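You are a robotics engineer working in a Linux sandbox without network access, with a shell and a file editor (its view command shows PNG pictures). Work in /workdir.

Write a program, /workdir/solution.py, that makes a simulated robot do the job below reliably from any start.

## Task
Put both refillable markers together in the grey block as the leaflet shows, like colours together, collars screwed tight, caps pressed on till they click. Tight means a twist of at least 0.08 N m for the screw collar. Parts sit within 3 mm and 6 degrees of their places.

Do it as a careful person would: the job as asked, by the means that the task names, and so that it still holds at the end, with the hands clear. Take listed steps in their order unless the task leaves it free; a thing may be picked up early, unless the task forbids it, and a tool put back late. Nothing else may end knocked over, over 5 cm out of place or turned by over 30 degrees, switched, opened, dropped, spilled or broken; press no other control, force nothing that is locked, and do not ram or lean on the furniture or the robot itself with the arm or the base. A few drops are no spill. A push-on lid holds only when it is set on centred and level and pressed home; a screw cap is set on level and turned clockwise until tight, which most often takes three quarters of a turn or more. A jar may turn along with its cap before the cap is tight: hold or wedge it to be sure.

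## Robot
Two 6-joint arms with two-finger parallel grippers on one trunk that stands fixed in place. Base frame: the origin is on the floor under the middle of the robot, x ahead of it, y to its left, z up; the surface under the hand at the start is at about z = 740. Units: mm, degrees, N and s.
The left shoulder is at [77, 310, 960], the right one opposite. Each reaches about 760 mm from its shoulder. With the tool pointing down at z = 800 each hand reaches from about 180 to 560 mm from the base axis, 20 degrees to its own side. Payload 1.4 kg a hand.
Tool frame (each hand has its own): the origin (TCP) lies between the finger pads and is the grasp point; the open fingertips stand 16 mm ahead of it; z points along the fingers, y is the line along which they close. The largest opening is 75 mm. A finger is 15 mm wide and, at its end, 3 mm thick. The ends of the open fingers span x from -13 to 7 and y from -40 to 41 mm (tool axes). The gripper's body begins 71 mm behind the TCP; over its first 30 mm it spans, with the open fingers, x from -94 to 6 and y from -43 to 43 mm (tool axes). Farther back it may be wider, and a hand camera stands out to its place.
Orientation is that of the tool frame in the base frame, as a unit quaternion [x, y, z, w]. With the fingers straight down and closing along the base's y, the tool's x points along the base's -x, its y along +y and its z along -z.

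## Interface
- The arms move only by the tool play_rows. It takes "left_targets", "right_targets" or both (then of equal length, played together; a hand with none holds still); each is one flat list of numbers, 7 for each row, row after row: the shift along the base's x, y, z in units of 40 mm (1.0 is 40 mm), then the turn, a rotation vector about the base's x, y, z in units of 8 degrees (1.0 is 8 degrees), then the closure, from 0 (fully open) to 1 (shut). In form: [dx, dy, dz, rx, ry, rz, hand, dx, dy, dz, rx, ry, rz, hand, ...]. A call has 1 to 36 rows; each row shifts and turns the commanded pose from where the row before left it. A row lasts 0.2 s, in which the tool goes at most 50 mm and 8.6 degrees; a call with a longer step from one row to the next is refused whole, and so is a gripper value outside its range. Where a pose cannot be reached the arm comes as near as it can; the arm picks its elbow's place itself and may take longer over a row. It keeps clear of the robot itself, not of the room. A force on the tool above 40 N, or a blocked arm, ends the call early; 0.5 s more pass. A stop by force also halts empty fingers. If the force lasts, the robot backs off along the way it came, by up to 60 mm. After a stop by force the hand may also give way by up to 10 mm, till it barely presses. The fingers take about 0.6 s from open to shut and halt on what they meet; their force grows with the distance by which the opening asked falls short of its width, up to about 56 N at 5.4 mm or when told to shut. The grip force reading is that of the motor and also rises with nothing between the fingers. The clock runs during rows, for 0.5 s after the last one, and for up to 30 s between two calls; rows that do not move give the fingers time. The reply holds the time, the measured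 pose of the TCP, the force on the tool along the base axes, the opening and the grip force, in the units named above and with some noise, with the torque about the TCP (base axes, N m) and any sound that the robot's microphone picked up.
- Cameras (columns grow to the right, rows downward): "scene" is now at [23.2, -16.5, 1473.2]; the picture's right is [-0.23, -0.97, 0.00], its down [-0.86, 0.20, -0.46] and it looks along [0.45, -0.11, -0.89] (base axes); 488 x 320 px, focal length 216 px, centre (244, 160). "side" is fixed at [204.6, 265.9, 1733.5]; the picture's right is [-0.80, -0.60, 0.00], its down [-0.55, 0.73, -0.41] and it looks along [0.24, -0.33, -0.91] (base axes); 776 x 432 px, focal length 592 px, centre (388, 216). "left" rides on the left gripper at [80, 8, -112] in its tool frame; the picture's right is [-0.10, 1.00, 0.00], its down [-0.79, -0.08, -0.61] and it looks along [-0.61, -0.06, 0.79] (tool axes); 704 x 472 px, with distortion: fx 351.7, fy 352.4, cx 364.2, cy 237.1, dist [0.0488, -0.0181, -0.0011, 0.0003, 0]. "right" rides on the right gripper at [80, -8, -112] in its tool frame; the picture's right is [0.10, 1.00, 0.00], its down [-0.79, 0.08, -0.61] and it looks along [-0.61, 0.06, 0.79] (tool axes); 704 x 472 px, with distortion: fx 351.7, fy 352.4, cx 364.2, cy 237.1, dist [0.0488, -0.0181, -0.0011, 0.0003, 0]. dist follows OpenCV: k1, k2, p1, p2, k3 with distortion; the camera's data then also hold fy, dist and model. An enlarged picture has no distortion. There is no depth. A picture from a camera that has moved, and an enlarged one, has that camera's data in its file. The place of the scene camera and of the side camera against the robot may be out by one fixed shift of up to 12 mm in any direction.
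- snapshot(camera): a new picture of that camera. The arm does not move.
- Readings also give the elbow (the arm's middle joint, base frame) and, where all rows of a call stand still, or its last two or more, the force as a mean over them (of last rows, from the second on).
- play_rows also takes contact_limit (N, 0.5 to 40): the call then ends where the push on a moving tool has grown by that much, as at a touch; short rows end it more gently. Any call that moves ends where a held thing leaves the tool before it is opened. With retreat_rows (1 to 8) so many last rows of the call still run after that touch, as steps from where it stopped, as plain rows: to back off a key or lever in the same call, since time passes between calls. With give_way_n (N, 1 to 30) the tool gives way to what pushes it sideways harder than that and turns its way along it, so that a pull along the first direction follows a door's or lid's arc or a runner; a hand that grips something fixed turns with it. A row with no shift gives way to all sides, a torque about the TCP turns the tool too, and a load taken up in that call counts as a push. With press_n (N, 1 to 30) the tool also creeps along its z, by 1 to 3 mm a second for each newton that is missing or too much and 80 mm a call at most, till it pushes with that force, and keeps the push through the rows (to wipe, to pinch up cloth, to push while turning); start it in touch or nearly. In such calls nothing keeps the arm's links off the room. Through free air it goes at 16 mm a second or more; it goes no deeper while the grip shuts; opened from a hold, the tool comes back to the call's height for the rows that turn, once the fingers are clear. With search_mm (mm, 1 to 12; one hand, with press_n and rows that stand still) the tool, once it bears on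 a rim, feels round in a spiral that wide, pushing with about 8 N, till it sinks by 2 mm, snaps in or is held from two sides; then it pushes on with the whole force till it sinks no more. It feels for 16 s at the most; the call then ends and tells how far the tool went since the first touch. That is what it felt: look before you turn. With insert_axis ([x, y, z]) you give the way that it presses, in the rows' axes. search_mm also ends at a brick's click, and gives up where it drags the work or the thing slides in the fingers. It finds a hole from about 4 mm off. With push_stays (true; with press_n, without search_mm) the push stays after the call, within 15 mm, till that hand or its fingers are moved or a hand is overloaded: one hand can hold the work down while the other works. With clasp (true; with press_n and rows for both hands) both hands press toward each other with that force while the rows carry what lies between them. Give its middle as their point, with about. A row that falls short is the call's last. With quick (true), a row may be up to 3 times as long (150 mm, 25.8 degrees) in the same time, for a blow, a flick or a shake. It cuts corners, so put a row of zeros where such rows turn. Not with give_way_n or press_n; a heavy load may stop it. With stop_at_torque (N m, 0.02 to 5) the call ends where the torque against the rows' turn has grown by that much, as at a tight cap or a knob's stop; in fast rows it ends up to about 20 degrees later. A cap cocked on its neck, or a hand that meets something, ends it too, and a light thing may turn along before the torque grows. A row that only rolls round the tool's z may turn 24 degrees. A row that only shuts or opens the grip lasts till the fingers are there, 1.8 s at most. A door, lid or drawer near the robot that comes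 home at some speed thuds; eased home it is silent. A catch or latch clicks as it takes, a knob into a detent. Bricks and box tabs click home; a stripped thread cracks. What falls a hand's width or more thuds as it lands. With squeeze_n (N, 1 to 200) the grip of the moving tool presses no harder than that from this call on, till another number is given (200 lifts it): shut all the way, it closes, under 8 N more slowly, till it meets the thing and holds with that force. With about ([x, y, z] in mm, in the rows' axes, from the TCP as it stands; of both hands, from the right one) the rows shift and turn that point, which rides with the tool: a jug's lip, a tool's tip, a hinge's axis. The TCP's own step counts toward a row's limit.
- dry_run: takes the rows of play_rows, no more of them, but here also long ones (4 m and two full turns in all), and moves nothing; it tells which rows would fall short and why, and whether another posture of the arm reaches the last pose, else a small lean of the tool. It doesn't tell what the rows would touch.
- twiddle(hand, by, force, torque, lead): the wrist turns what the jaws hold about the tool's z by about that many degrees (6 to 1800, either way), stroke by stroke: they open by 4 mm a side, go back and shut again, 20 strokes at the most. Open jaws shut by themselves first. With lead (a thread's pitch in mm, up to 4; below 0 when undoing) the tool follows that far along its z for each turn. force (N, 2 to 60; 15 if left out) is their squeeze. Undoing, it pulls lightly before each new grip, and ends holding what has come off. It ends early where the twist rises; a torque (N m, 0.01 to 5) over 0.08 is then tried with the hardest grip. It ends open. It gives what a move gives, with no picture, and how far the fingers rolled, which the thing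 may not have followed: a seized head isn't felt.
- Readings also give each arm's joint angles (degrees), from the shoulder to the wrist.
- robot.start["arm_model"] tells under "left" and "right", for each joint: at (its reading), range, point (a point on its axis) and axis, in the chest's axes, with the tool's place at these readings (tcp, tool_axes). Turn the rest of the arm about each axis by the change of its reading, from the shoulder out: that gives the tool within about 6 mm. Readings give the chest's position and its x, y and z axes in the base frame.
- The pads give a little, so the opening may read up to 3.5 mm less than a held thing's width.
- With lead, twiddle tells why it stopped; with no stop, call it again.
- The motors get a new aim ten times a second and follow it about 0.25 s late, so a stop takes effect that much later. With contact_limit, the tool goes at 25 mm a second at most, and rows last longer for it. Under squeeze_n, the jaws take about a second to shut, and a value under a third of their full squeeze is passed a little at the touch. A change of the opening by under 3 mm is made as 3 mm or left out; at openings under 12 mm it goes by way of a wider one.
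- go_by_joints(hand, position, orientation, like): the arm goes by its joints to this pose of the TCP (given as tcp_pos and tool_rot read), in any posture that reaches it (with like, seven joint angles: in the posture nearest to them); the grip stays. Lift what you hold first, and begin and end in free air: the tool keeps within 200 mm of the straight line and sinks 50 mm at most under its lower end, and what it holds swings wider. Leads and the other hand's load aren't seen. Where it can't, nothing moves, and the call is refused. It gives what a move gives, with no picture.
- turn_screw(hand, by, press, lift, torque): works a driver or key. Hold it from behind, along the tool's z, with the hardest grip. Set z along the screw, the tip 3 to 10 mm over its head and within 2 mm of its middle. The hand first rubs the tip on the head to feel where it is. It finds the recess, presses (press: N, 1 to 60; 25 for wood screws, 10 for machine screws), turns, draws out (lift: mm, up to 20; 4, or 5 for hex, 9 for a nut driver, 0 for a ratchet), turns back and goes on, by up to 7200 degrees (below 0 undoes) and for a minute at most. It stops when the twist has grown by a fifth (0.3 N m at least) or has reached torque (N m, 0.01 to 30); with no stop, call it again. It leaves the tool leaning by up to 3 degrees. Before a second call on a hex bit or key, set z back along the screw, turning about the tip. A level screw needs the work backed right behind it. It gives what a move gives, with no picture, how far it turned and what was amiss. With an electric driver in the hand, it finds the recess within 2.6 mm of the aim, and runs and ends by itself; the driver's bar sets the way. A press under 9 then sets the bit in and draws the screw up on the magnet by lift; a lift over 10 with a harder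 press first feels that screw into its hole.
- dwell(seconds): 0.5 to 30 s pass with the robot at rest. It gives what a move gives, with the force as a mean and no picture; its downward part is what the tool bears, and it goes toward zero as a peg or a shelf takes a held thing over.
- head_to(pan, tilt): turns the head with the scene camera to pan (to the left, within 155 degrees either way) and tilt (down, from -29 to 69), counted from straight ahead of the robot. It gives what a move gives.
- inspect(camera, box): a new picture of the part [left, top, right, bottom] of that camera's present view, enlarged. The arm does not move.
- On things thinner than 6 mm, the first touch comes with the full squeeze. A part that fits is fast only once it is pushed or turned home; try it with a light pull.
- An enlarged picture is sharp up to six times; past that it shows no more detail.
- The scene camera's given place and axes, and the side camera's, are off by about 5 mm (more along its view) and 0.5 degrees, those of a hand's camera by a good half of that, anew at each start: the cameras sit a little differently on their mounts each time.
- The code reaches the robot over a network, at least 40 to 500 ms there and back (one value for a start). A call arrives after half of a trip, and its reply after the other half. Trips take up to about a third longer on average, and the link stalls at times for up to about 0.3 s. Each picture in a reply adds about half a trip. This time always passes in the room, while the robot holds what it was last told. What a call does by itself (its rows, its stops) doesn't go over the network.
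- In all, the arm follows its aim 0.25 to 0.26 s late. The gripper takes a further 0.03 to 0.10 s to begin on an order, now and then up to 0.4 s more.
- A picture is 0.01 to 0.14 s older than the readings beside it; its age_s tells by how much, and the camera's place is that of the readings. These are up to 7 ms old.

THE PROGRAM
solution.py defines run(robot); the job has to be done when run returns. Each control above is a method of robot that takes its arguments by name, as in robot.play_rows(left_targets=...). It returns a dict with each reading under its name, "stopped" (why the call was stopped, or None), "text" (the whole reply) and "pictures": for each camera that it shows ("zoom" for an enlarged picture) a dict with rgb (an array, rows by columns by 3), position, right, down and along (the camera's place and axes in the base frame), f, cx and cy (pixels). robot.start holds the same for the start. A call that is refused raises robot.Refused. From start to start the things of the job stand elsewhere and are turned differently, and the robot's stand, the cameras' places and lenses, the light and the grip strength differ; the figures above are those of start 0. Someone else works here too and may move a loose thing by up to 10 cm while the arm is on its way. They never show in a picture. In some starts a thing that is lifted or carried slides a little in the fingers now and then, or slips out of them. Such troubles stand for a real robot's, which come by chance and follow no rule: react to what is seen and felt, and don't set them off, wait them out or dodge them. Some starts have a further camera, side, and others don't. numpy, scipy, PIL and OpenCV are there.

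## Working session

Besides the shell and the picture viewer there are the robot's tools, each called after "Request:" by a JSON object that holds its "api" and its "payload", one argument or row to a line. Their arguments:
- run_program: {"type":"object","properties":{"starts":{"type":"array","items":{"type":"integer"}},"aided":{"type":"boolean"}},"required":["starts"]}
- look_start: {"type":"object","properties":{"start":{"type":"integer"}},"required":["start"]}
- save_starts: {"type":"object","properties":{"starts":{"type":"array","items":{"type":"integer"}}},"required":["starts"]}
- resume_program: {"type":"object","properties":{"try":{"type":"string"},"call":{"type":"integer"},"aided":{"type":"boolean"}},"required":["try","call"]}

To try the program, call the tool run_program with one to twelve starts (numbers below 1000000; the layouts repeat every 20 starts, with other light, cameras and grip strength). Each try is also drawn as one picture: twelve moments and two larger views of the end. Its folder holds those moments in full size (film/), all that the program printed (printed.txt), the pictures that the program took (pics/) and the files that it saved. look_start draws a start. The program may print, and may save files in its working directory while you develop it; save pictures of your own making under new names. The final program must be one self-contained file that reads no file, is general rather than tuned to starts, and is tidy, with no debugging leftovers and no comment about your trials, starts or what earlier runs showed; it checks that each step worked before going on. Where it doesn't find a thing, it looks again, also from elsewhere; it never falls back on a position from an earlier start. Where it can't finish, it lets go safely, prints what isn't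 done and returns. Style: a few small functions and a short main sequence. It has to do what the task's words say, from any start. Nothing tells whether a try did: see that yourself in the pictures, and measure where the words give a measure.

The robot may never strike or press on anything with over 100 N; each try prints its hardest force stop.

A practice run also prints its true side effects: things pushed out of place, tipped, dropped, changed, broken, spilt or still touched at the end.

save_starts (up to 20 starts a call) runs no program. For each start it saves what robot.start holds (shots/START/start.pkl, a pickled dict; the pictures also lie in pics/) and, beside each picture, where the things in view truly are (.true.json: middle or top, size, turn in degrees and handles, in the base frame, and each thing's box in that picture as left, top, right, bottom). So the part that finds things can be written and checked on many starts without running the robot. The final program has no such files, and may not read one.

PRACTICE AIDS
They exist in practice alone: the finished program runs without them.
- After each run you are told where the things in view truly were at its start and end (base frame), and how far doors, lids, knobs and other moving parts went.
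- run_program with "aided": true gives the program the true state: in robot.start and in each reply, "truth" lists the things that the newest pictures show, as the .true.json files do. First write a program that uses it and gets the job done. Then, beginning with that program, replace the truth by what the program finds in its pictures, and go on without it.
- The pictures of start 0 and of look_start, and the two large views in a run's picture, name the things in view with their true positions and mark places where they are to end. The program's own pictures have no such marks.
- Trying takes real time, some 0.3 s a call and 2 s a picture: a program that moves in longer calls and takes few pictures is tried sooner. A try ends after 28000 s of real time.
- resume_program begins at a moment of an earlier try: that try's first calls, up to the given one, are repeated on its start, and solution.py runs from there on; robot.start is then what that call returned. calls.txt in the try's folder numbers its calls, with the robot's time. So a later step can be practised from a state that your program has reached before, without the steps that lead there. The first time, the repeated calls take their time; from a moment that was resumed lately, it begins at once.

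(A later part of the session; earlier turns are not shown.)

View /workdir/pics/m.png

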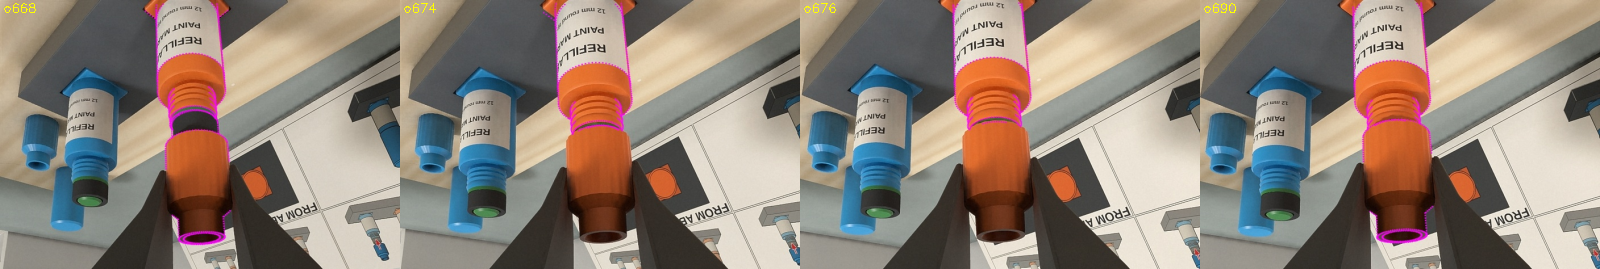

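```bash
cd /workdir && wc -l src/*.py && cat src/d_task.py
```

```text
  210 src/a_shapes.py
  158 src/b_vision.py
  163 src/c_arm.py
  657 src/d_task.py
  273 src/old_task.py
   35 src/x1.py
   36 src/x2.py
   22 src/x3.py
   31 src/x4.py
   47 src/x5.py
   21 src/x6.py
   42 src/x7.py
   10 src/x8.py
   70 src/z_dev.py
 1775 total


# ---------------------------------------------------------------- finding things

# For each kind of part, in the leaflet's order: its size, the height and force at which it is held, by how many
# percent that flattens it, and the heights in the marker at which its foot enters and is let go.
Kind = namedtuple("Kind", "solids width height hold squeeze squash mouth seat")
KINDS = {
    "barrel": Kind(BARREL, 32, 84, 45, 20, 0, BLOCK_TOP - POCKET_FLOOR, 0),
    "ball": Kind(BALL, 12, 12, 3.3, 10, 0, 86, 84),
    "valve": Kind(VALVE, 14, 31, 22.6, 15, 0, 84, 66),
    "ring": Kind(RING, 21, 10, 1.8, 3, 10, 97, 86),
    "collar": Kind(COLLAR, 27.5, 42, 10, 25, 0, 96, 79),
    "nib": Kind(NIB, 12, 33, 18, 10, 10, 112, 97),
    "cap": Kind(CAP, 33.5, 65, 25, 20, 0, 130, 72),
}
# How each is told from afar, the plainest first: its outline, its colour if that is not its marker's,
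# the heights at which the colour shows, the score that leaves no doubt that it stands, and the least score.
LOOKS = {
    "cap": (CAP, None, (10, 30, 50), .55, .5),
    "collar": (COLLAR, None, (8, 20, 35), .52, .47),
    "barrel": (BARREL, None, (75,), .47, .4),
    "ring": (RING, "black", (2, 11), .55, .55),
    "valve": (VALVE, "green", (15, 25), .42, .29),
    "ball": (BALL_GLINT, "chrome", (4, 6, 8), .3, .3),
    "nib": (NIB, "white", (13, 20, 27), .42, .42),
}
RACK_HOLE = [Lathe([(13, 0), (13, 10)])]
SHOULDER, PITCH = 70, 3
GOOD = .55


class Part(Thing):
    def __init__(self, colour, noun):
        self.colour, self.noun, self.name, self.kind = colour, noun, f"{colour} {noun}", KINDS[noun]
        self.radius, self.twist = self.kind.solids[-1].r.max(), 8 * (noun == "barrel")
        self.flat = 81 if noun == "valve" else 90
        self.placed = self.done = self.handled = False
        self.missed_at, self.failed = [], []
        super().__init__(self.kind.solids)

    def surround(self, margin):
        return around(self.pose, self.kind.width / 2 + margin + 3, -margin, self.kind.height + margin)

    def middle(self):
        return apply(self.pose, (0, 0, self.kind.height / 2))

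    def lies(self):
        return tilt_of(self.pose) > 10

    def resting(self, tilt):
        """Its pose when it is tilted that far towards x, with its middle over the origin and its lowest point level with it."""
        shape, half, angle = self.solids[-1], self.kind.height / 2, np.radians(tilt)
        depths = shape.r * abs(np.sin(angle)) + (half - np.r_[0, 0, shape.z[2:]]) * np.cos(angle)
        return frame((0, 0, max(depths)), (0, tilt, 0)) @ up(-half)

    def lose(self):
        self.missed_at.append(Thing(self.solids, self.pose, 10))
        raise Trouble(f"the {self.name} is not where it was")


def around(pose, radius, low, high):
    return apply(pose, [(radius * np.cos(a), radius * np.sin(a), z) for a in np.arange(8) * np.pi / 4 for z in (low, high)])


def best_of(finds):
    return max(finds, key=lambda find: find[0], default=(0, np.eye(4)))


def level(things, height):
    """Stand things upright about a point on the first one's axis: a tilt that a picture gives them is the camera's."""
    pivot = things[0].pose @ up(height)
    for thing in things:
        thing.pose = upright(pivot) @ inv(pivot) @ thing.pose


def refine(view, things, others, pivot, spread, squash=0, least=GOOD):
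    """Move the things to where the view shows them: close by, unless they match clearly better within the full spread."""
    match, poses = fit(view, things, others, pivot, np.divide(spread, 4), False, squash)
    margin = .1 / len(things) * (match > .65)
    if match + margin < .93:
        farther = fit(view, things, others, pivot, spread, True, squash)
        if farther[0] > match + margin:
            match, poses = farther
    if match > least:
        for thing, pose in zip(things, poses):
            thing.pose = pose
    return match


class Bench:
    """Where everything is."""

    def __init__(self, robot):
        self.robot, self.head = robot, None
        self.arms = {"orange": Arm(robot, "left"), "blue": Arm(robot, "right")}
        self.board, self.block = Thing(BOARD), Thing(BLOCK)
        self.parts = [Part(colour, noun) for noun in KINDS for colour in POCKETS]

    def things(self, but=None):
        return [thing for thing in (self.block, *self.parts) if thing.pose is not None and thing is not but]

    def obstacles(self, part):
        return [Thing(RACKS, self.board.pose, .5), *self.things(but=part)]

    def marker(self, colour, but=None):
        return [part for part in self.parts if part.placed and part.colour == colour and part is not but]

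    def seat(self, part):
        """The foot of the marker that the part belongs to."""
        marker = self.marker(part.colour, but=part)
        return marker[0].pose if marker else self.block.pose @ frame((0, POCKETS[part.colour], POCKET_FLOOR))

    def over_seat(self, part):
        return norm((part.pose - self.seat(part))[:2, 3]) < 12

    def look(self, points):
        return View(self.robot.inspect(camera="scene", box=self.head.box(points))["pictures"]["zoom"], self.head.pose)

    def find_board(self):
        for pan, tilt in ((0, 55), (15, 48), (-15, 62)):
            self.robot.head_to(pan=pan, tilt=tilt)
            self.head = View(self.robot.snapshot(camera="scene")["pictures"]["scene"])
            area, turns = frame((480, 0, TABLE_Z + BOARD_TOP)), [spin(yaw) for yaw in range(-90, 90, 2)]
            self.board.pose = self.block.pose = search(self.head, BOARD, area, (200, 240), 8, turns)[1]
            view = self.look(around(self.board.pose, 300, 0, 0))
            for _ in range(2):
                match = refine(view, [self.board, self.block], [], self.board.pose, [10, 10, 20, 2, 2, 3])
            if match > .7:
                self.head.pose = upright(self.board.pose) @ inv(self.board.pose) @ self.head.pose
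                self.board.pose = self.block.pose = upright(self.board.pose)
                return
        raise Trouble("the board with the block is not to be seen")

    def ground(self, point, ray):
        """Where a ray through this point first meets block, board or table."""
        for height, half in ((BLOCK_TOP, HALF_BLOCK), (0, HALF_BOARD), (-BOARD_TOP, np.inf)):
            met = point + ray * (self.board.pose[2, 3] + height - point[2]) / ray[2]
            if all(abs(apply(inv(self.board.pose), met)[:2]) < half):
                return met

    def spot(self, view, part, area):
        """Search an area for a loose part, standing or else lying. Returns by how much the best find passes, and its pose."""
        solids, colour, heights, plain, least = LOOKS[part.noun]
        clues = colour or part.colour, heights, self.things(but=part)[1:] + part.missed_at
        standing = [spin(yaw) for yaw in range(-40, 50, 10)] if part.twist else [up(3 * (part.noun == "ball"))]
        score, pose = search(view, solids, area, (130, 170), 1.5, standing, *clues)
        if (score < plain or part.handled) and part.noun != "ball":
            lying = [spin(yaw) @ part.resting(part.flat) for yaw in range(0, 360, 10)]
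            score, pose = best_of([(score, pose), search(view, solids, area, (130, 170), 1.5, lying, *clues)])
        foot = np.r_[apply(pose, (0, 0, part.kind.height / 2))[:2], area[2, 3]]
        log("survey", part.name, float(score), pose[:3, 3], float(tilt_of(pose)))
        return score - least, frame(self.ground(foot, foot - view.pose[:3, 3]) - foot) @ pose

    def find_parts(self, colour):
        """Look for a marker's loose parts from the head and from the hand, ever farther afield. Returns those not found."""
        arm = self.arms[colour]
        clarity = {part: 0 for noun in LOOKS for part in self.parts if part.name == f"{colour} {noun}" and not part.placed}
        for y, x, look in product((170, -170, 480), (0, -240), (self.look, arm.look)):
            sought = [part for part in clarity if not clarity[part] or clarity[part] < .1 and (part.handled or part.lies())]
            if sought:
                area = self.board.pose @ frame((x, y * arm.sign, 0))
                view = look(around(area, 140, 0, 80))
                for part in sought:
                    clarity[part], part.pose = best_of([(clarity[part], part.pose), self.spot(view, part, area)])
        return [part for part in clarity if not clarity[part]]

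    def sight(self, arm, doubts=(1, 6, 10)):
        """Let the arm learn where it is from how its camera sees block and board, searching ever wider."""
        view, best = arm.look(), 0
        scene = [Thing(thing.solids, thing.pose, 2.5) for thing in (self.board, *self.things(but=arm.load))]
        hand = arm.fingers() + [arm.load] * bool(arm.load)
        for doubt in doubts:
            hiding = scene + [Thing(thing.solids, view.pose @ inv(arm.camera.pose) @ thing.pose, 1) for thing in hand]
            match, poses = fit(view, scene[:2], hiding, self.block.pose, [2 + doubt] * 3 + [.6 + doubt / 6] * 3, doubt > 1)
            if match > best + .03:
                best, view.pose = match, self.board.pose @ inv(poses[0]) @ view.pose
            if best > .9:
                break
        log("sight", float(best), gap(arm.pose, view.pose @ inv(arm.camera.pose) @ arm.pose))
        return best > .78 and arm.learn(view, *view.outline(scene[:2], hiding)[::2])

    def measure(self, arm, view, things, pivot, spread, squash=0, least=GOOD):
        racks = [Thing(RACK_HOLE, part.pose, .7) for part in self.parts
                 if part in things and part.noun in ("valve", "nib") and not (part.placed or part is arm.load or part.lies())]
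        return refine(view, things, self.things() + racks + arm.fingers(), pivot, spread, squash, least) > least


def see_loose(bench, arm, part, margin):
    """Measure a loose part. One that lies has just been made out, and may show too little from here."""
    view = arm.look(part.surround(margin))
    pivot, spread = part.pose @ up(part.kind.hold), [4, 5, 5, 6, 1.5, 0] if part.lies() else [5, 5, 4, 1.5, 1.5, part.twist]
    in_cup = part.noun == "ball" and bench.measure(arm, view, [part, Thing(BALL_CUP, part.pose)], pivot, spread, least=.68)
    seen = in_cup or bench.measure(arm, view, [part], pivot, spread)
    if not part.lies():
        if not seen:
            part.lose()
        level([part], part.kind.hold)


def see_held(bench, arm, view):
    """Measure how the load sits in the fingers. Soft or lying parts show too faintly there to be missed by sight."""
    part, soft = arm.load, arm.load.kind.squash
    spread = [1, 1, 1 if part.noun == "ring" else 4, 2, 6, 0] if soft else [4, 1, 4, 2, 8, part.twist]
    if part.noun != "ball":
        seen = bench.measure(arm, view, [part], arm.pose @ up(4), spread, soft, .9 if part.noun == "nib" else GOOD)
        if not (seen or soft or part.lies()):
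            raise Trouble(f"the {part.name} is not to be seen in the fingers")
    arm.hold = inv(arm.pose) @ part.pose
    log('hold', gap(np.eye(4), arm.hold @ up(part.kind.hold)))


def see_joint(bench, arm, part):
    """Measure a part and its marker in one picture. Returns the height of the part's foot in the marker."""
    below = bench.marker(part.colour, but=part)
    if not below:
        bench.sight(arm)
    mouth = bench.seat(part) @ up(min(84, part.kind.mouth))
    view = arm.look(np.vstack([around(mouth, 26, -45, 0), part.surround(8)]))
    if part is arm.load:
        see_held(bench, arm, view)
    if below and not bench.measure(arm, view, bench.marker(part.colour), mouth, [4, 4, 3, 1.5, 1.5, 0, 3 * part.placed]):
        raise Trouble(f"the {part.colour} marker is not where it was")
    spread = [4, 4, .3, 1, 1, part.twist] if part.noun in ("barrel", "ring") else [.5, .5, 2, 2, 2, 0]
    if part.placed and not bench.measure(arm, view, [part], part.pose @ up(part.kind.height / 2), spread):
        raise Trouble(f"the {part.name} is not in its seat")
    if below:
        level(bench.marker(part.colour), 84)
    log("joint", part.name, gap(np.eye(4), inv(bench.seat(part)) @ part.pose))
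    return (inv(bench.seat(part)) @ part.pose)[2, 3]


# ---------------------------------------------------------------- handling

TURNS = (0, -20, 20, -40, 40, -60, 60)
NEAR_SPOT, FAR_SPOT = (-218, 275), (-190, 60)
OWN_FRONT = 180


def travel(bench, arm, goal):
    """Rise over all that is not well beyond the way, and go to above the goal. Up there the fingers cannot lean back as far."""
    beyond = max(arm.pose[0, 3], goal[0, 3]) + 105
    tops = [part.surround(0)[:, 2].max() for part in bench.things(but=arm.load)[1:] if part.pose[0, 3] < beyond]
    height = max([TABLE_Z + 50, *tops]) + 15 + (arm.pose[2, 3] - arm.load.surround(0)[:, 2].min() if arm.load else 0)
    for pose in (arm.pose, goal):
        rise, leans_back = max(0, height - pose[2, 3]), (pose @ TOOL)[0, 2] < -.3
        arm.fly(moved(pose, rise * np.array([0, 0, 1, 0, -.2 * leans_back, 0])))


def rest(bench, arm):
    travel(bench, arm, frame((330, 330 * arm.sign, TABLE_Z + 200)))


def find_fingers(arm):
    """Measure where the fingers are against the hand's camera, over one background after another."""
    best = GOOD
    for place in ((280, 200, 110), (340, 130, 110), (330, 300, 150)):
        arm.fly(frame(np.multiply(place, (1, arm.sign, 1)) + (0, 0, TABLE_Z), (0, 30, 0)))
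        view = arm.look(apply(arm.pose @ TOOL, list(product((-25, 15), (-52, 52), (-10, 22)))))
        tips, shanks = arm.fingers()
        for _ in range(3):
            match = refine(view, [tips], [shanks], tips.pose, [4, 4, 4, .3, .3, .3])
            shanks.pose = tips.pose
        if match > best:
            best, arm.jaws = match, arm.jaws @ inv(arm.pose @ TOOL) @ tips.pose
            arm.note(arm.tool)
        if best > .8:
            return


def calibrate(bench, arm):
    find_fingers(arm)
    arm.closure, seen = .8, 0
    for x, y, z, pitch in ((-65, 80, 135, 17), (-40, 90, 110, 0), (-130, 90, 110, 0), (-130, 90, 40, 0)):
        arm.fly(arm.facing(bench.block.pose @ frame((x, y * arm.sign, z))) @ frame(turn=(0, pitch, 0)))
        seen += bench.sight(arm, (10, 25, 10, 20, 5)) and bench.sight(arm)
    rest(bench, arm)
    if seen < 2:
        raise Trouble(f"the {arm.side} hand's camera does not find the block")


def clashes(bench, arm, part, hand):
    """How much is in the way of the gripper, the camera and its view of a part, or has been at a pose like this."""
    eye = arm.eye(hand)
    gripper = [apply(hand @ TOOL, gripper_points(part.kind.width + spare)) for spare in (0, 16)]
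    points = np.vstack([*gripper, eye + list(product((-20, 0, 20), repeat=3))])
    others, middle = bench.obstacles(part), part.middle()
    touches = sum(thing.hides(points, eye - 1e4 * DOWN, 1.5).sum() for thing in others)
< truncated lines 305-324 >
...s."""
    usual, seat, height = usual_grasp(arm, part), bench.seat(part), part.kind.height
    askew = (yaw_of(inv(usual) @ part.pose @ inv(seat) @ arm.facing(seat)) + 45) % 90 - 45 if part.twist else 0
    for turn in () if part.lies() else TURNS:
        yield abs(turn) / 100, usual @ spin(askew - np.clip(askew, -22, 22) + turn)
    best = min(max(22, part.kind.hold + 3.5), height - 5)
    for along, lean, side, flip in product({best, 5, height - 5}, (-30, 0, 15, 30, 45), (0, -18, 18, -35, 35), (1, -1)):
        z = (usual @ frame(turn=(side, -lean, 0)))[:3, :3] @ DOWN
        y = flip * np.cross(z, part.pose[:3, 2])
        if norm(y) > .2:
            pads = part.pose @ up(along)
            pads[:3, :3] = np.transpose([np.cross(y, z) / norm(y), y / norm(y), z])
            hand = pads @ frame((-2, 0, part.radius / 4 - 14)) @ inv(TOOL)
            slant, turn = slant_of(inv(hand) @ part.pose), abs(yaw_of(inv(usual) @ hand))
            if turn < 115 and -173 < slant < 107:
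                yield 20 + abs(slant) / 6 + turn / 20 + abs(side) / 6 + 10 * (along != best), hand


def lookouts(arm, area, line):
    """Poses of the hand for looking at a place, each with how nearly it looks along this line."""
    for turn, (x, pitch) in product(TURNS, ((-10, 17), (10, 32), (-70, 0))):
        hand = arm.facing(area) @ spin(turn) @ frame((x, 0, 70), (0, pitch, 0))
        ray = arm.eye(hand) - area[:3, 3]
        yield 40 * (ray @ line / norm(ray) / norm(line)) ** 2 + abs(turn) / 8 + abs(pitch - 17) / 10, hand


def guesses(view, part, area, tilts):
    """The likeliest poses of a part near a place, at each of these tilts."""
    solids, colour, *_ = LOOKS[part.noun]
    for tilt in tilts:
        for yaws in np.arange(0, 360, 12).reshape(6 if tilt == part.flat or part.twist and not tilt else 1, -1):
            postures = [spin(yaw) @ part.resting(tilt) for yaw in yaws]
            score, pose = best_of(search(view, solids, area, (25, 25), 1, postures, colour or part.colour, [end * part.kind.height])
                                  for end in (.15, .9))
            if score:
                yield pose


def confirm(bench, part, pose, views, freedom):
    """Fit a guess in the view that it came from and then in another. Returns how well it matches, and its pose."""
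    guess, others, score = Thing(part.solids, pose), bench.obstacles(part), 0
    for view, weight in zip(views, (.65, .35)):
        spread = [5, 5, 5, 6 if 10 < tilt_of(pose) < 170 else freedom, freedom, part.twist]
        match = refine(view, [guess], others, guess.pose @ up(part.kind.height / 2), spread)
        score += weight * match
        if match < GOOD:
            break
    log("   guess", float(score), float(match), guess.pose[:3, 3], guess.pose[:3, 2])
    return score - freedom / 40, guess.pose


def make_out(bench, arm, part):
    """See from two sides how a part stands or lies. Only a poor match suggests that it leans on something."""
    area = bench.seat(part) @ up(part.kind.mouth - 8) if bench.over_seat(part) else frame(bench.ground(part.middle(), DOWN))
    line, stands, wide, close, finds = part.pose[:3, 2], [], [], [], []
    for _ in range(2):
        stands.append(choose(bench, arm, part, lookouts(arm, area, line)))
        travel(bench, arm, stands[-1])
        bench.sight(arm)
        wide.append(arm.look())
        close.append(arm.look(around(area, part.kind.height / 2 + 22, 0, part.kind.height + 10)))
        line = arm.eye(arm.pose) - area[:3, 3]
    for tilts, freedom in (((0, part.flat, 180), 1.5), (range(15, 180, 15), 6)):
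        if best_of(finds)[0] < .75:
            finds += [confirm(bench, part, pose, close[::order], freedom) for view, order in zip(wide, (1, -1))
                      for pose in guesses(view, part, area, [tilt for tilt in tilts if tilt <= 90 or part.noun != "ring"])]
    score, pose = best_of(finds)
    log("made", part.name, float(score), pose[:3, 3], pose[:3, 2]); save(bench, wide=wide[0], close=close[0], wide2=wide[1], close2=close[1], part=part.name, area=area, others=bench.things(but=part), board=bench.board.pose)
    if score < .5:
        part.failed += stands
        part.lose()
    part.pose = pose
    if not part.lies():
        level([part], part.kind.hold)


def hover(bench, arm, part, hand):
    arm.closure = 1 - (part.kind.width + 16) / 75
    travel(bench, arm, hand)
    bench.sight(arm)
    arm.settle(up(part.surround(0)[:, 2].max() + 14 - hand[2, 3]) @ hand, 20)


def reach_for(bench, arm, part, hand):
    """Bring the open fingers round a part, steering by the hand's camera."""
    grasp = inv(part.pose) @ hand
    hover(bench, arm, part, hand)
    ease = (2.5 if part.kind.width > 25 else 1) + 1.5 * part.lies()
    for attempt, slack in enumerate((.8, 1, 1.2, 1.5, 2.2, 3.5, 6)):
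        if part.placed:
            see_joint(bench, arm, part)
        else:
            see_loose(bench, arm, part, 6 if attempt else 14)
        miss = (inv(arm.pose) @ part.pose @ grasp)[:3, 3]
        log("pick", part.name, miss)
        if all(abs(miss) < ease * slack * np.array([1, .8, .6])):
            return
        arm.settle(part.pose @ grasp)
    raise Trouble(f"the fingers do not get to the {part.name}")


def pick(bench, arm, part, hand):
    part.handled = True
    part.failed.append(hand)
    reach_for(bench, arm, part, hand)
    arm.grip(17.7 if part.noun == "ring" else 0, part.kind.squeeze)
    log("grip", part.name, arm.read("opening"), arm.read("grasp_force"))
    if not arm.holds(part) or arm.read("opening") > (2 * part.radius if part.lies() else part.kind.width) + 1.5:
        raise Trouble(f"the {part.name} was not caught properly")
    arm.load, arm.hold = part, inv(arm.pose) @ part.pose
    part.placed, part.missed_at, part.failed = False, [], []
    arm.hold[1, 3] -= apply(arm.hold, (0, 0, part.kind.hold))[1]
    arm.go(up(15) @ arm.pose, 4)
    see_held(bench, arm, arm.look(part.surround(12)))


def release(bench, arm):
    """Open the fingers. Over its marker the load should end in its seat, elsewhere on what is below."""
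    part, arm.load = arm.load, None
    arm.grip(part.kind.width + 16)
    part.placed = bench.over_seat(part)
    if part.placed:
        part.pose = bench.seat(part) @ up(16 if part.noun == "ball" else part.kind.seat)
    else:
        part.pose[2, 3] = bench.ground(part.pose[:3, 3], DOWN)[2]


def set_down(bench, arm):
    """Put the load on the bare table: upright if the hand can lean far enough, else along the arm's reach."""
    part, slant = arm.load, slant_of(arm.hold)
    tilt = slant - np.clip(slant, -72, 21) if -81 < slant < 31 else np.copysign(part.flat, slant)
    x, y = NEAR_SPOT if max(tilt, tilt - slant) > 35 else FAR_SPOT
    goal = arm.facing(bench.board.pose @ frame((x, y * arm.sign, -BOARD_TOP))) @ part.resting(tilt)
    hand = goal @ inv(frame(arm.hold[:3, 3], (0, slant, 0)))
    log("down", part.name, float(slant), float(tilt), x)
    travel(bench, arm, hand)
    bench.sight(arm)
    arm.fly(up(25) @ hand)
    bench.sight(arm)
    arm.go(hand, 4)
    release(bench, arm)


def locate(bench, part):
    """Look for a part: first where the hand has not missed it, then everywhere."""
    if part in bench.find_parts(part.colour) and part.missed_at:
        part.missed_at = []
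        bench.find_parts(part.colour)
    if part.pose is None:
        raise Trouble(f"the {part.name} is not to be found")


def fetch(bench, arm, part):
    """Take up a part. One that has fallen over or is hemmed in is taken as it can be, put down better and taken again."""
    for _ in range(5):
        if part.noun != "ball" and (part.handled or part.lies()):
            make_out(bench, arm, part)
        hand = choose(bench, arm, part, grasps(bench, arm, part))
        pick(bench, arm, part, hand)
        if tilt_of(hand) < 1 and not part.lies():
            return
        set_down(bench, arm)
    raise Trouble(f"the {part.name} does not stay upright")


# ---------------------------------------------------------------- putting together

def hand_in_marker(bench, arm, place):
    """The pose of the hand that holds its load at that place in its marker, turned to suit the arm."""
    goal, step = bench.seat(arm.load) @ frame(place), 90 if arm.load.twist else .01
    turn = (yaw_of(arm.facing(goal)) - yaw_of(goal @ inv(arm.hold)) + 180) % 360 - 180
    return goal @ spin(step * round(turn / step)) @ inv(arm.hold)


def line_up(bench, arm, part, place):
    for attempt in range(8):
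        arm.settle(hand_in_marker(bench, arm, place))
        see_joint(bench, arm, part)
        miss = gap(part.pose, hand_in_marker(bench, arm, place) @ arm.hold)
        log("line", part.name, miss)
        if norm(miss[:2]) < (1.7 if part.noun in ("ball", "cap") else .55) + .12 * attempt and abs(miss[2:]).max() < 2.3:
            return True
    return False


def lower(bench, arm, part, aside):
    """Lower a lined-up part by stages. Tells whether it got to its seat."""
    kind = part.kind
    for height in (*np.arange(kind.mouth - 4.5, kind.seat + 2, -10), kind.seat - 1):
        for way in ((), RUB):
            arm.settle(hand_in_marker(bench, arm, (*aside, height)), 2, way)
            if see_joint(bench, arm, part) < height + 3:
                break
            log("rub", part.name)
        else:
            log("TROUBLE", f"the {part.name} caught", float(height))
            return False
        aside = (0, 0)
    return True


def insert(bench, arm, part):
    """Bring a held part into its marker. It is aimed a little short, since a hand that bears on a rim slides forward."""
    mouth, marker = part.kind.mouth, bench.marker(part.colour)
    offset = (inv(marker[0].pose) @ marker[-1].pose)[:2, 3] if part.noun == "collar" else np.zeros(2)
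    travel(bench, arm, hand_in_marker(bench, arm, (0, 0, mouth + 15)))
    bench.sight(arm)
    see_joint(bench, arm, part)
    arm.settle(hand_in_marker(bench, arm, (0, 0, mouth + 6)), 20)
    bench.sight(arm)
    see_joint(bench, arm, part)
    for short in (.3, 1, 0, 1.5, .6):
        aside = offset - short * arm.pose[:2, 0]
        if line_up(bench, arm, part, (*aside, mouth + 2.5)) and lower(bench, arm, part, aside):
            return
    raise Trouble(f"the {part.name} does not go in")


def screw(bench, arm, collar):
    """Turn the collar stroke by stroke, till it is down and twice running has not given way to 0.2 N m."""
    def hand(turn):
        return arm.facing(collar.pose @ up(collar.kind.hold)) @ spin(10 * arm.sign + turn)

    for turn in (-38, 38):
        arm.go(hand(turn), 6)
        bench.sight(arm)
        see_joint(bench, arm, collar)
    stops = 0
    for _ in range(28):
        arm.go(hand(38), 6)
        arm.grip(0, 15)
        stopped = arm.follow([up(-1.5 - PITCH * a / 360) @ hand(38 - a) for a in np.linspace(0, 76, 14)], stop_at_torque=.2)
        log('stroke', stopped, yaw_of(arm.pose), arm.read('moment'), arm.read('wrist_force'), gap(hand(0), arm.pose))
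        stops = stops + 1 if "torque" in (stopped or "") else 0
        arm.grip(41)
        collar.pose = up(0 if stopped else -PITCH / 5) @ collar.pose
        if see_joint(bench, arm, collar) < SHOULDER + .5 * stops and stops >= 2:
            collar.pose = bench.seat(collar) @ up(SHOULDER)
            return
        if stops >= 4:
            break
    raise Trouble(f"the {collar.name} does not screw home")


def press(bench, arm, cap):
    """Push the cap down till it clicks, leaning back against the arm's drift."""
    arm.settle(usual_grasp(arm, cap))
    arm.grip(0, 35)
    home = aim = arm.pose
    for depth in range(4, 50, 4):
        if arm.clicked or arm.follow([aim @ frame((-.6 * depth, 0, -depth), (0, .2 * depth, 0))] * 2):
            break
        log("press", depth, gap(np.eye(4), inv(home) @ arm.pose), arm.read("wrist_force"), arm.clicked)
        aim = moved(aim, gap(arm.pose, home) * (.6, .6, 0, .6, .6, 0))
    arm.follow([home @ up(-2)])
    arm.grip(cap.kind.width + 12)
    if not arm.clicked or see_joint(bench, arm, cap) > SHOULDER + 2:
        raise Trouble(f"the {cap.name} has not clicked home")


def look_again(bench, arm, part):
    """Come back to a part that should be in its seat. A ball is out of sight there, so it must be nowhere else."""
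    if part.noun == "ball":
        part.placed = False
        part.placed = part in bench.find_parts(part.colour)
        return
    hover(bench, arm, part, usual_grasp(arm, part))
    try:
        see_joint(bench, arm, part)
    except Trouble:
        part.placed = False
        fetch(bench, arm, part)
    if part.placed and part.noun in FASTEN:
        reach_for(bench, arm, part, usual_grasp(arm, part))


def add(bench, arm, part):
    """Add a part to its marker, from wherever it is now."""
    if part.placed:
        look_again(bench, arm, part)
    if not part.placed:
        if not arm.load:
            locate(bench, part)
            fetch(bench, arm, part)
        insert(bench, arm, part)
        release(bench, arm)
    if part.noun != "ball" and see_joint(bench, arm, part) > part.kind.seat + 2.5:
        pick(bench, arm, part, usual_grasp(arm, part))
        raise Trouble(f"the {part.name} sat too high")
    part.pose = upright(part.pose)
    if part.noun in FASTEN:
        FASTEN[part.noun](bench, arm, part)


FASTEN = {"collar": screw, "cap": press}


def free_hand(bench, arm, part, keep):
    """Get the hand out of the way, empty unless it is to keep what it still holds."""
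    arm.play([np.zeros(6)] * 3)
    if not arm.load:
        arm.grip(part.kind.width + 16)
    elif not arm.holds(part):
        release(bench, arm)
    elif keep and tilt_of(arm.hold) < 15:
        return
    else:
        set_down(bench, arm)
    rest(bench, arm)


def attempt(step, bench, *details):
    """Take a step and tell whether it worked."""
    try:
        step(bench, *details)
    except (Trouble, bench.robot.Refused) as trouble:
        print(f"Trouble: {trouble}")
        log("Trouble", trouble); save(bench)
        return False
    return True


def prepare(bench):
    for arm in bench.arms.values():
        rest(bench, arm)
    bench.find_board()
    for colour in POCKETS:
        bench.find_parts(colour)
    for arm in bench.arms.values():
        calibrate(bench, arm)


def install(bench, part):
    arm = bench.arms[part.colour]
    arm.clicked = False
    for tries in range(1, 9):
        if not part.done:
            part.done = attempt(add, bench, arm, part)
            any(attempt(free_hand, bench, arm, part, tries % 2) for _ in range(3))
    save(bench)


def run(robot):
    bench = Bench(robot)
    if attempt(prepare, bench):
        for part, before in zip(bench.parts, [None] * len(POCKETS) + bench.parts):
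            if before is None or before.done:
                install(bench, part)
    left = [part.name for part in bench.parts if not part.done]
    print("Not done: " + ", ".join(left) if left else "Both markers are put together.")
```

```bash
cd /workdir && cat src/a_shapes.py src/b_vision.py
```

```text
"""Put two refillable markers together in the filling block, in the leaflet's order.

Everything is found by laying the outlines of known shapes on the edges in the pictures.
The head camera finds board, block and parts. Each hand's camera then tells where that hand
truly is, how a part sits in its fingers, and how far the part is from its seat.
Units are mm, degrees and N. A pose is a 4 x 4 matrix; a part's origin is the middle of its foot.
"""
from collections import namedtuple
from itertools import product

import cv2
import numpy as np
from numpy.linalg import inv, norm, solve
from scipy.spatial import ConvexHull
from scipy.spatial.transform import Rotation


class Trouble(Exception):
    """A step did not work."""


# ---------------------------------------------------------------- poses

DOWN = np.array([0, 0, -1.])


def frame(place=(0, 0, 0), turn=(0, 0, 0)):
    pose = np.eye(4)
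    pose[:3, :3] = cv2.Rodrigues(np.radians(np.array(turn, float)))[0]
    pose[:3, 3] = place
    return pose


def apply(pose, points):
    return np.asarray(points, float) @ pose[:3, :3].T + pose[:3, 3]


def gap(start, end):
    """Shift and turn from one pose to another, along the base axes."""
    turn = Rotation.from_matrix(end[:3, :3] @ start[:3, :3].T).as_rotvec(degrees=True)
    return np.r_[end[:3, 3] - start[:3, 3], turn]


def moved(pose, step):
    """The pose after a shift and a turn about its own origin, along the base axes."""
    return frame(pose[:3, 3] + step[:3], step[3:]) @ frame(-pose[:3, 3]) @ pose


def up(height):
    return frame((0, 0, height))


def spin(angle):
    return frame(turn=(0, 0, angle))


def yaw_of(pose):
    return np.degrees(np.arctan2(-pose[0, 1], pose[1, 1]))


def tilt_of(pose):
    return np.degrees(np.arccos(np.clip(pose[2, 2], -1, 1)))


def slant_of(pose):
    """How far the pose's z is tilted towards x."""
    return np.degrees(np.arctan2(pose[0, 2], pose[2, 2]))


def upright(pose, yaw=None):
    return frame(pose[:3, 3], (0, 0, yaw_of(pose) if yaw is None else yaw))


# ---------------------------------------------------------------- shapes

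def line(a, b, step):
    """Points along an edge, with their tangents."""
    count = max(2, int(norm(b - a) / step))
    return a + (np.arange(count)[:, None] + .5) / count * (b - a), np.tile((b - a) / norm(b - a), (count, 1))


class Rim:
    """A level rectangle that shows as an edge and hides nothing."""

    def __init__(self, centre, half_x, half_y, step):
        corners = centre + np.array([(1, 1, 0), (1, -1, 0), (-1, -1, 0), (-1, 1, 0)]) * (half_x, half_y, 0.)
        self.sides = [line(corners[i - 1], corners[i], step) for i in range(4)]

    def edges(self, eye):
        return self.sides

    def hides(self, points, eye, grow):
        return np.zeros(len(points), bool)


class Hull:
    """A convex solid, given by its corners."""

    def __init__(self, corners, step):
        self.hull, self.step = ConvexHull(list(corners)), step

    def edges(self, eye):
        hull = self.hull
        facing = hull.equations @ np.r_[eye, 1] > 0
        return [line(*hull.points[np.delete(hull.simplices[face], side)], self.step)
                for face, side in np.argwhere(facing[:, None] & ~facing[hull.neighbors])]

    def hides(self, points, eye, grow):
        normals, offsets = self.hull.equations[:, :3].T, self.hull.equations[:, 3]
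        rate = (eye - points) @ normals + 1e-9
        crossing = (grow - offsets - points @ normals) / rate
        return np.where(rate < 0, crossing, 0).max(1, initial=0) < np.where(rate > 0, crossing, 1).min(1, initial=1)


class Lathe:
    """A solid of revolution: its profile and the circles that show on it, as (radius, height)."""

    def __init__(self, profile, circles=()):
        self.r, self.z = np.array([(0, profile[0][1]), *profile, (0, profile[-1][1])], float).T
        self.circles = circles

    def edges(self, eye):
        def at(radius, angle, height):
            angle = angle + np.arctan2(eye[1], eye[0])
            return np.stack([radius * np.cos(angle), radius * np.sin(angle), height + 0 * angle], -1)

        r, z, dr, dz = self.r, self.z, np.diff(self.r), np.diff(self.z)
        around = np.linspace(0, 2 * np.pi, 72, endpoint=False)
        swing, level = np.hypot(*eye[:2]) * dz, r[:-1] * dz + dr * (eye[2] - z[:-1])
        facing = swing[:, None] * np.cos(around) > level[:, None]
        arcs = [(radius, around, height) for radius, height in self.circles]
        arcs += [(r[i], around[facing[i - 1] != facing[i]], z[i])
                 for i in range(1, len(dr)) if dr[i - 1] * dz[i] > dz[i - 1] * dr[i]]
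        flanks = [line(at(r[i], angle, z[i]), at(r[i + 1], angle, z[i + 1]), 1.)
                  for i in np.flatnonzero(abs(level) < swing)
                  for angle in np.arccos(level[i] / swing[i]) * np.array([-1, 1])]
        return flanks + [(at(*arc), at(1, arc[1] + np.pi / 2, 0)) for arc in arcs]

    def hides(self, points, eye, grow):
        ray = eye - points + 1e-9
        nearest = -(points * ray)[:, :2].sum(1) / (ray[:, :2] ** 2).sum(1)
        hidden = np.zeros(len(points), bool)
        for i in np.flatnonzero(np.diff(self.z) > .3):
            ends = np.sort(((self.z[i:i + 2] + (-grow, grow))[:, None] - points[:, 2]) / ray[:, 2], 0)
            along = np.clip(nearest, np.maximum(ends[0], 0), ends[1])
            x, y, z = (points + along[:, None] * ray).T
            hidden |= (along >= 0) & (along < 1) & (np.hypot(x, y) < np.interp(z, self.z[i:i + 2], self.r[i:i + 2]) + grow)
        return hidden


class Thing:
    """Some solids at a pose. Edges of other things are not trusted within its halo."""

    def __init__(self, solids, pose=None, halo=-.3):
        self.solids, self.pose, self.halo = solids, pose, halo

    def hides(self, points, eye, grow):
        back = inv(self.pose)
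        return np.any([solid.hides(apply(back, points), apply(back, eye), grow) for solid in self.solids], 0)

    def edges(self, eye, others=()):
        """Edge points that the eye sees, with their tangents."""
        local = apply(inv(self.pose), eye)
        points, tangents = map(np.vstack, zip(*[edge for solid in self.solids for edge in solid.edges(local)]))
        points, tangents = apply(self.pose, points), tangents @ self.pose[:3, :3].T
        seen = ~self.hides(points, eye, -.08)
        for other in others:
            if other is not self:
                seen &= ~other.hides(points, eye, other.halo)
        return points[seen], tangents[seen]


FINGERTIP = [(16, -2.6, 1.3, 2.5), (15.5, -3.3, .15, 3), (-1.7, -18.8, .15, 6), (-11, -28.2, .3, 7.7)]
SHANK = [(-9.5, -28, .3, 7.5), (-33, -52, 2.5, 18), (-71, -90, 6, 34), (-100, -90, 6, 34)]
PALM = Hull(product((-100, 6), (-43, 43), (-71, -130)), 3)


def finger_pair(sections, opening):
    """A piece of both fingers in the tool frame. A section is (z, least x, inner y, outer y)."""
    return [Hull([(x, side * (opening / 2 + y), z) for z, far, *faces in sections for x in (far, 7.5) for y in faces], .6)
            for side in (1, -1)]


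def gripper_points(opening):
    """Points strewn over both fingers and the palm, most thickly near their corners."""
    random, pieces = np.random.default_rng(0), finger_pair(FINGERTIP, opening) + finger_pair(SHANK, opening) + [PALM]
    return np.vstack([random.dirichlet([.1] * len(piece.hull.points), 200) @ piece.hull.points for piece in pieces])


# ---------------------------------------------------------------- the kit

TABLE_Z, BOARD_TOP = 740, 10
HALF_BOARD, HALF_BLOCK = (115, 270), (34.9, 84.9)
BOARD = [Rim((0, 0, 0), *HALF_BOARD, 8)]
RACKS = [Hull(product((-85, -55), (110 * side, 200 * side), (0, 8)), 3) for side in (1, -1)]
POCKETS = {"orange": 45, "blue": -45}
POCKET_FLOOR, BLOCK_TOP = 9, 24
BLOCK = [Hull(product(*np.outer(HALF_BLOCK, (-1, 1)), (2, BLOCK_TOP)), 3),
         *[Rim((0, y, BLOCK_TOP), 16.7, 16.7, 2) for y in POCKETS.values()]]

THREAD = [(radius, 72.5 + 3 * turn + rise) for turn in range(4) for radius, rise in ((10, -1.4), (11, 0))]
BARREL = [Hull(product((-15.7, 15.7), (-15.7, 15.7), (.3, 15.7)), 1.5),
          Lathe([(16, 16), (16, 69), (15, 70), (10, 70), *THREAD, (10.25, 84)], [(16.1, 24.8), (16.1, 60.8), (9.15, 84)])]
BALL, BALL_GLINT = [[Lathe([(r * np.sin(a), 6 - r * np.cos(a)) for a in np.linspace(.15, 3, 11)])] for r in (6, 4.5)]
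BALL_CUP = [Lathe([(8, -4), (8, 1.8), (7.7, 2.15)], [(8, 1.8)])]
VALVE = [Lathe([(6.5, 0), (7.75, 1.2), (7.75, 18), (10.5, 18), (10.5, 20), (7, 20), (7, 29.8), (5.8, 31)], [(10.5, 20), (5.8, 31)])]
RING = [Lathe([(10.1, 0), (10.5, .4), (10.5, 9.6), (10.1, 10)])]
COLLAR = [Lathe([(13.75, 0), (13.75, 29), (9.25, 33), (9.25, 42)], [(9.25, 42), (7.35, 42)])]
NIB = [Lathe([(5, 0), (6, 1), (6, 25), (5.75, 27), (5.2, 29), (3.95, 31), (2.5, 32.3), (1, 33)])]
CAP = [Lathe([(16.75, 0), (16.75, 63), (15, 65)], [(15.1, 0), (16.75, 0), (16.75, 63), (15, 65)])]


# ---------------------------------------------------------------- pictures

class View:
    """A picture without distortion, with the pose that its camera is believed to have."""

    def __init__(self, picture, pose=None):
        self.rgb, self.f = picture["rgb"], picture["f"]
        self.size = np.array(self.rgb.shape[1::-1])
        self.centre = np.array([picture["cx"], picture["cy"]]) - .5
        if "dist" in picture:
            lens = np.array([[self.f, 0, self.centre[0]], [0, picture["fy"], self.centre[1]], [0, 0, 1]])
            ideal = np.array([[self.f, 0, self.centre[0]], [0, self.f, self.centre[1]], [0, 0, 1]])
            self.rgb = cv2.undistort(self.rgb, lens, np.array(picture["dist"]), None, ideal)
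        self.light = cv2.GaussianBlur(np.float32(255 * (self.rgb / 255) ** 1.5), (0, 0), 1.)
        self.read = frame(picture["position"])
        axes = np.array([picture[axis] for axis in ("right", "down", "along")]).T
        self.read[:3, :3] = Rotation.from_matrix(axes).as_matrix()
        self.pose = self.read if pose is None else pose

    def project(self, points):
        local = apply(inv(self.pose), points)
        return self.centre + self.f * local[..., :2] / np.maximum(local[..., 2:], 1)

    def box(self, points):
        """The part of this view to enlarge so that it shows these points."""
        pixels = np.clip(self.project(points), 0, self.size)
        size = self.size * max(1 / 6, *np.ptp(pixels, axis=0) / self.size)
        corner = np.clip((pixels.min(0) + pixels.max(0) - size) / 2, 0, self.size - size)
        return [int(edge) for edge in (*corner, *(corner + size))]

    def outline(self, things, others=(), margin=5):
        """The things' edge points in view, their pixels and the edges' normals there."""
        points, tangents = map(np.vstack, zip(*[thing.edges(self.pose[:3, 3], others) for thing in things]))
        pixels = self.project(points)
        along = self.project(points + .01 * tangents) - pixels
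        normals = along[:, ::-1] * (1, -1) / (norm(along, axis=1, keepdims=True) + 1e-12)
        inside = np.all((pixels > margin) & (pixels < self.size - 1 - margin), 1)
        return points[inside], pixels[inside], normals[inside]

    def slopes(self, place, normals, count):
        """How far outline points go along their normals for each of the numbers that place them."""
        start, *others = [self.project(place(step)) for step in .01 * np.eye(count + 1, count, -1)]
        return ((others - start) * normals).sum(2).T / .01

    def edge_field(self, blur):
        """For each pixel, how clear an edge it lies on, as a vector at twice the angle of the edge's normal."""
        dx, dy = (cv2.Sobel(self.light, cv2.CV_32F, *order) / 4 for order in ((1, 0), (0, 1)))
        field = np.dstack([(dx * dx - dy * dy).sum(2), (2 * dx * dy).sum(2)])
        field = cv2.GaussianBlur(field / ((dx * dx + dy * dy).sum(2) + 300)[..., None], (0, 0), blur)
        field[[0, -1]] = field[:, [0, -1]] = 0
        return field

    def nearest_edges(self, pixels, normals, reach):
        """For each point: how far along its normal the best edge lies, and how clear it is (0 to 1)."""
        across = pixels[:, None] + np.arange(-reach - 2, reach + 3)[:, None] * normals[:, None]
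        along = (normals[:, ::-1] * (1, -1))[:, None]
        colours = np.mean([sample(self.light, across + k * along) for k in (-1.5, 0, 1.5)], 0)
        strength = norm(colours[:, 2:] - colours[:, :-2], axis=2)
        middle = strength[:, 1:-1]
        peak = (middle >= strength[:, :-2]) & (middle > strength[:, 2:])
        best = (peak * middle / (middle + 25) * np.exp(-.7 * np.linspace(-1, 1, 2 * reach + 1) ** 2)).argmax(1)
        rows = np.arange(len(pixels))
        a, b, c = (strength[rows, best + k] for k in range(3))
        fraction = np.clip(.5 * (a - c) / np.minimum(a - 2 * b + c, -1e-6), -.5, .5)
        return best - reach + fraction, peak[rows, best] * b ** 2 / (b ** 2 + 60)

    def mask(self, colour):
        """The pixels that show this colour; all of them for None."""
        r, g, b = cv2.split(cv2.blur(self.rgb, (5, 5)) + 5.)
        glints = cv2.cornerMinEigenVal(np.log(np.float32(self.rgb[..., 0]) + 20), 7) > .017
        shade, grey = g / np.percentile(g, 75), (b > .73 * r) & (b < 1.35 * r)
        return {"orange": (r > 1.35 * g) & (r > 1.7 * b), "blue": (b > 1.35 * r) & (b > r + 35),
                "green": (g > 1.25 * r) & (g > 1.15 * b), "black": shade < .55, "white": grey & ~glints & (shade > .55),
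                "chrome": grey & glints & (shade > .4), None: g > 0}[colour]


def sample(image, pixels):
    return cv2.remap(image, np.float32(pixels), None, cv2.INTER_LINEAR, borderMode=cv2.BORDER_REPLICATE)


def scores(field, outlines, normals):
    """How well each of some outlines, all with these normals, lies on edges."""
    angle = 2 * np.arctan2(normals[:, 1], normals[:, 0])
    found = sample(field, outlines)
    return (found[..., 0] @ np.cos(angle) + found[..., 1] @ np.sin(angle)) / len(normals)


def rough_offsets(view, outlines, normals, reach):
    """How far along its normals the first outline is from the best of all, each tried at every shift within reach."""
    stride = 1 + reach / 12
    field, some = view.edge_field(.6 * stride + .5), slice(None, None, 1 + len(normals) // 160)
    shifts = np.mgrid[-reach:reach + .1:stride, -reach:reach + .1:stride].reshape(2, -1).T[:, None]
    outlines = outlines - (outlines - outlines[0]).mean(1, keepdims=True)
    found = np.array([scores(field, outline[some] + shifts, normals[some]) for outline in outlines])
    best, shift = np.unravel_index(found.argmax(), found.shape)
    return ((outlines[best] + shifts[shift] - outlines[0]) * normals).sum(1)


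def fit(view, things, others, pivot, spread, wide, squash=0):
    """Move things together till their outlines lie on the picture's edges, after a wide search if asked.

    spread is how far they may have shifted and turned in the pivot's axes, and how far the last may have slid
    along its own axis; squash is by about how many percent they are flattened along the pivot's y.
    Returns the share of the outline that lies on edges, and the things' poses.
    """
    def poses(x):
        motion = pivot @ frame(x[:3], x[3:6]) @ np.diag([1, 1 - x[7] / 100, 1, 1]) @ inv(pivot)
        return [motion @ thing.pose @ up(x[6] * (thing is things[-1])) for thing in things]

    def place(step):
        return np.vstack([apply(pose @ inv(thing.pose), own[0]) for pose, thing, own in zip(poses(x + step), trial, outlines)])

    x, spread = np.r_[np.zeros(7), squash], np.r_[np.r_[spread, 0][:7], squash] + .01
    others = [other for other in others if other not in things]
    per_mm, random = view.f / norm(pivot[:3, 3] - view.pose[:3, 3]), np.random.default_rng(0)
    for share, window in [(1, 1000), (.6, 1000), (.3, 1000)] * wide + [(0, window) for window in (12, 9, 7, 5, 3, 2, 2)[wide:]]:
        trial = [Thing(thing.solids, pose) for thing, pose in zip(things, poses(x))]
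        outlines = [view.outline([thing], others + trial) for thing in trial]
        _, pixels, normals = map(np.vstack, zip(*outlines))
        if len(pixels) < 15:
            return 0., poses(0 * x)
        if share:
            draws = view.project([place(draw * spread) for draw in (0, *random.normal(0, share, (60, 8)))])
            offsets, clarity = rough_offsets(view, draws, normals, 2 + 2.5 * share * per_mm * max(spread[:3])), 1.
        else:
            offsets, clarity = view.nearest_edges(pixels, normals, window)
        step, slopes, stiffness = np.zeros(8), view.slopes(place, normals, 8), len(pixels) / 15 / spread ** 2
        for scale in (1, .6, .4, .3, .3):
            weighted = slopes.T * clarity / (1 + ((offsets - slopes @ step) / (scale * window)) ** 2) ** 2
            step = solve(weighted @ slopes + np.diag(stiffness), weighted @ offsets - stiffness * x)
        x += step
    return np.mean((clarity > .3) & (abs(offsets - slopes @ step) < 1.2 + .05 * per_mm)), poses(np.r_[x[:7], 0])


def search(view, solids, area, span, step, postures, colour=None, heights=(0,), others=()):
    """Slide a shape in each posture over a level area; return the best score of its outline and the pose there.

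    Its axis has to show the colour at these heights, and the others must not hide the last of them.
    """
    field, best = view.edge_field(.3), (0., area)
    mask = view.mask(colour) & (cv2.blur(norm(field, axis=2), (41, 41)) > .03)
    grid = np.mgrid[-span[0]:span[0] + .1:step, -span[1]:span[1] + .1:step, 0:1].reshape(3, -1).T @ area[:3, :3].T
    for pose in area @ np.array(postures):
        shifts = grid
        for spot in apply(pose, np.outer(heights, (0, 0, 1))):
            x, y = np.clip(np.rint(view.project(spot + shifts)), 0, view.size - 1).astype(int).T
            shifts = shifts[mask[y, x]]
        for other in others:
            shifts = shifts[~other.hides(spot + shifts, view.pose[:3, 3], other.halo + 1.3)]
        points, _, normals = view.outline([Thing(solids, pose)], margin=-np.inf)
        points, normals = points[::1 + len(points) // 90], normals[::1 + len(points) // 90]
        for first in range(0, len(shifts), 2000):
            found = scores(field, view.project(points + shifts[first:first + 2000, None]), normals)
            if found.max() > best[0]:
                best = found.max(), frame(shifts[first + found.argmax()]) @ pose
    return best
```

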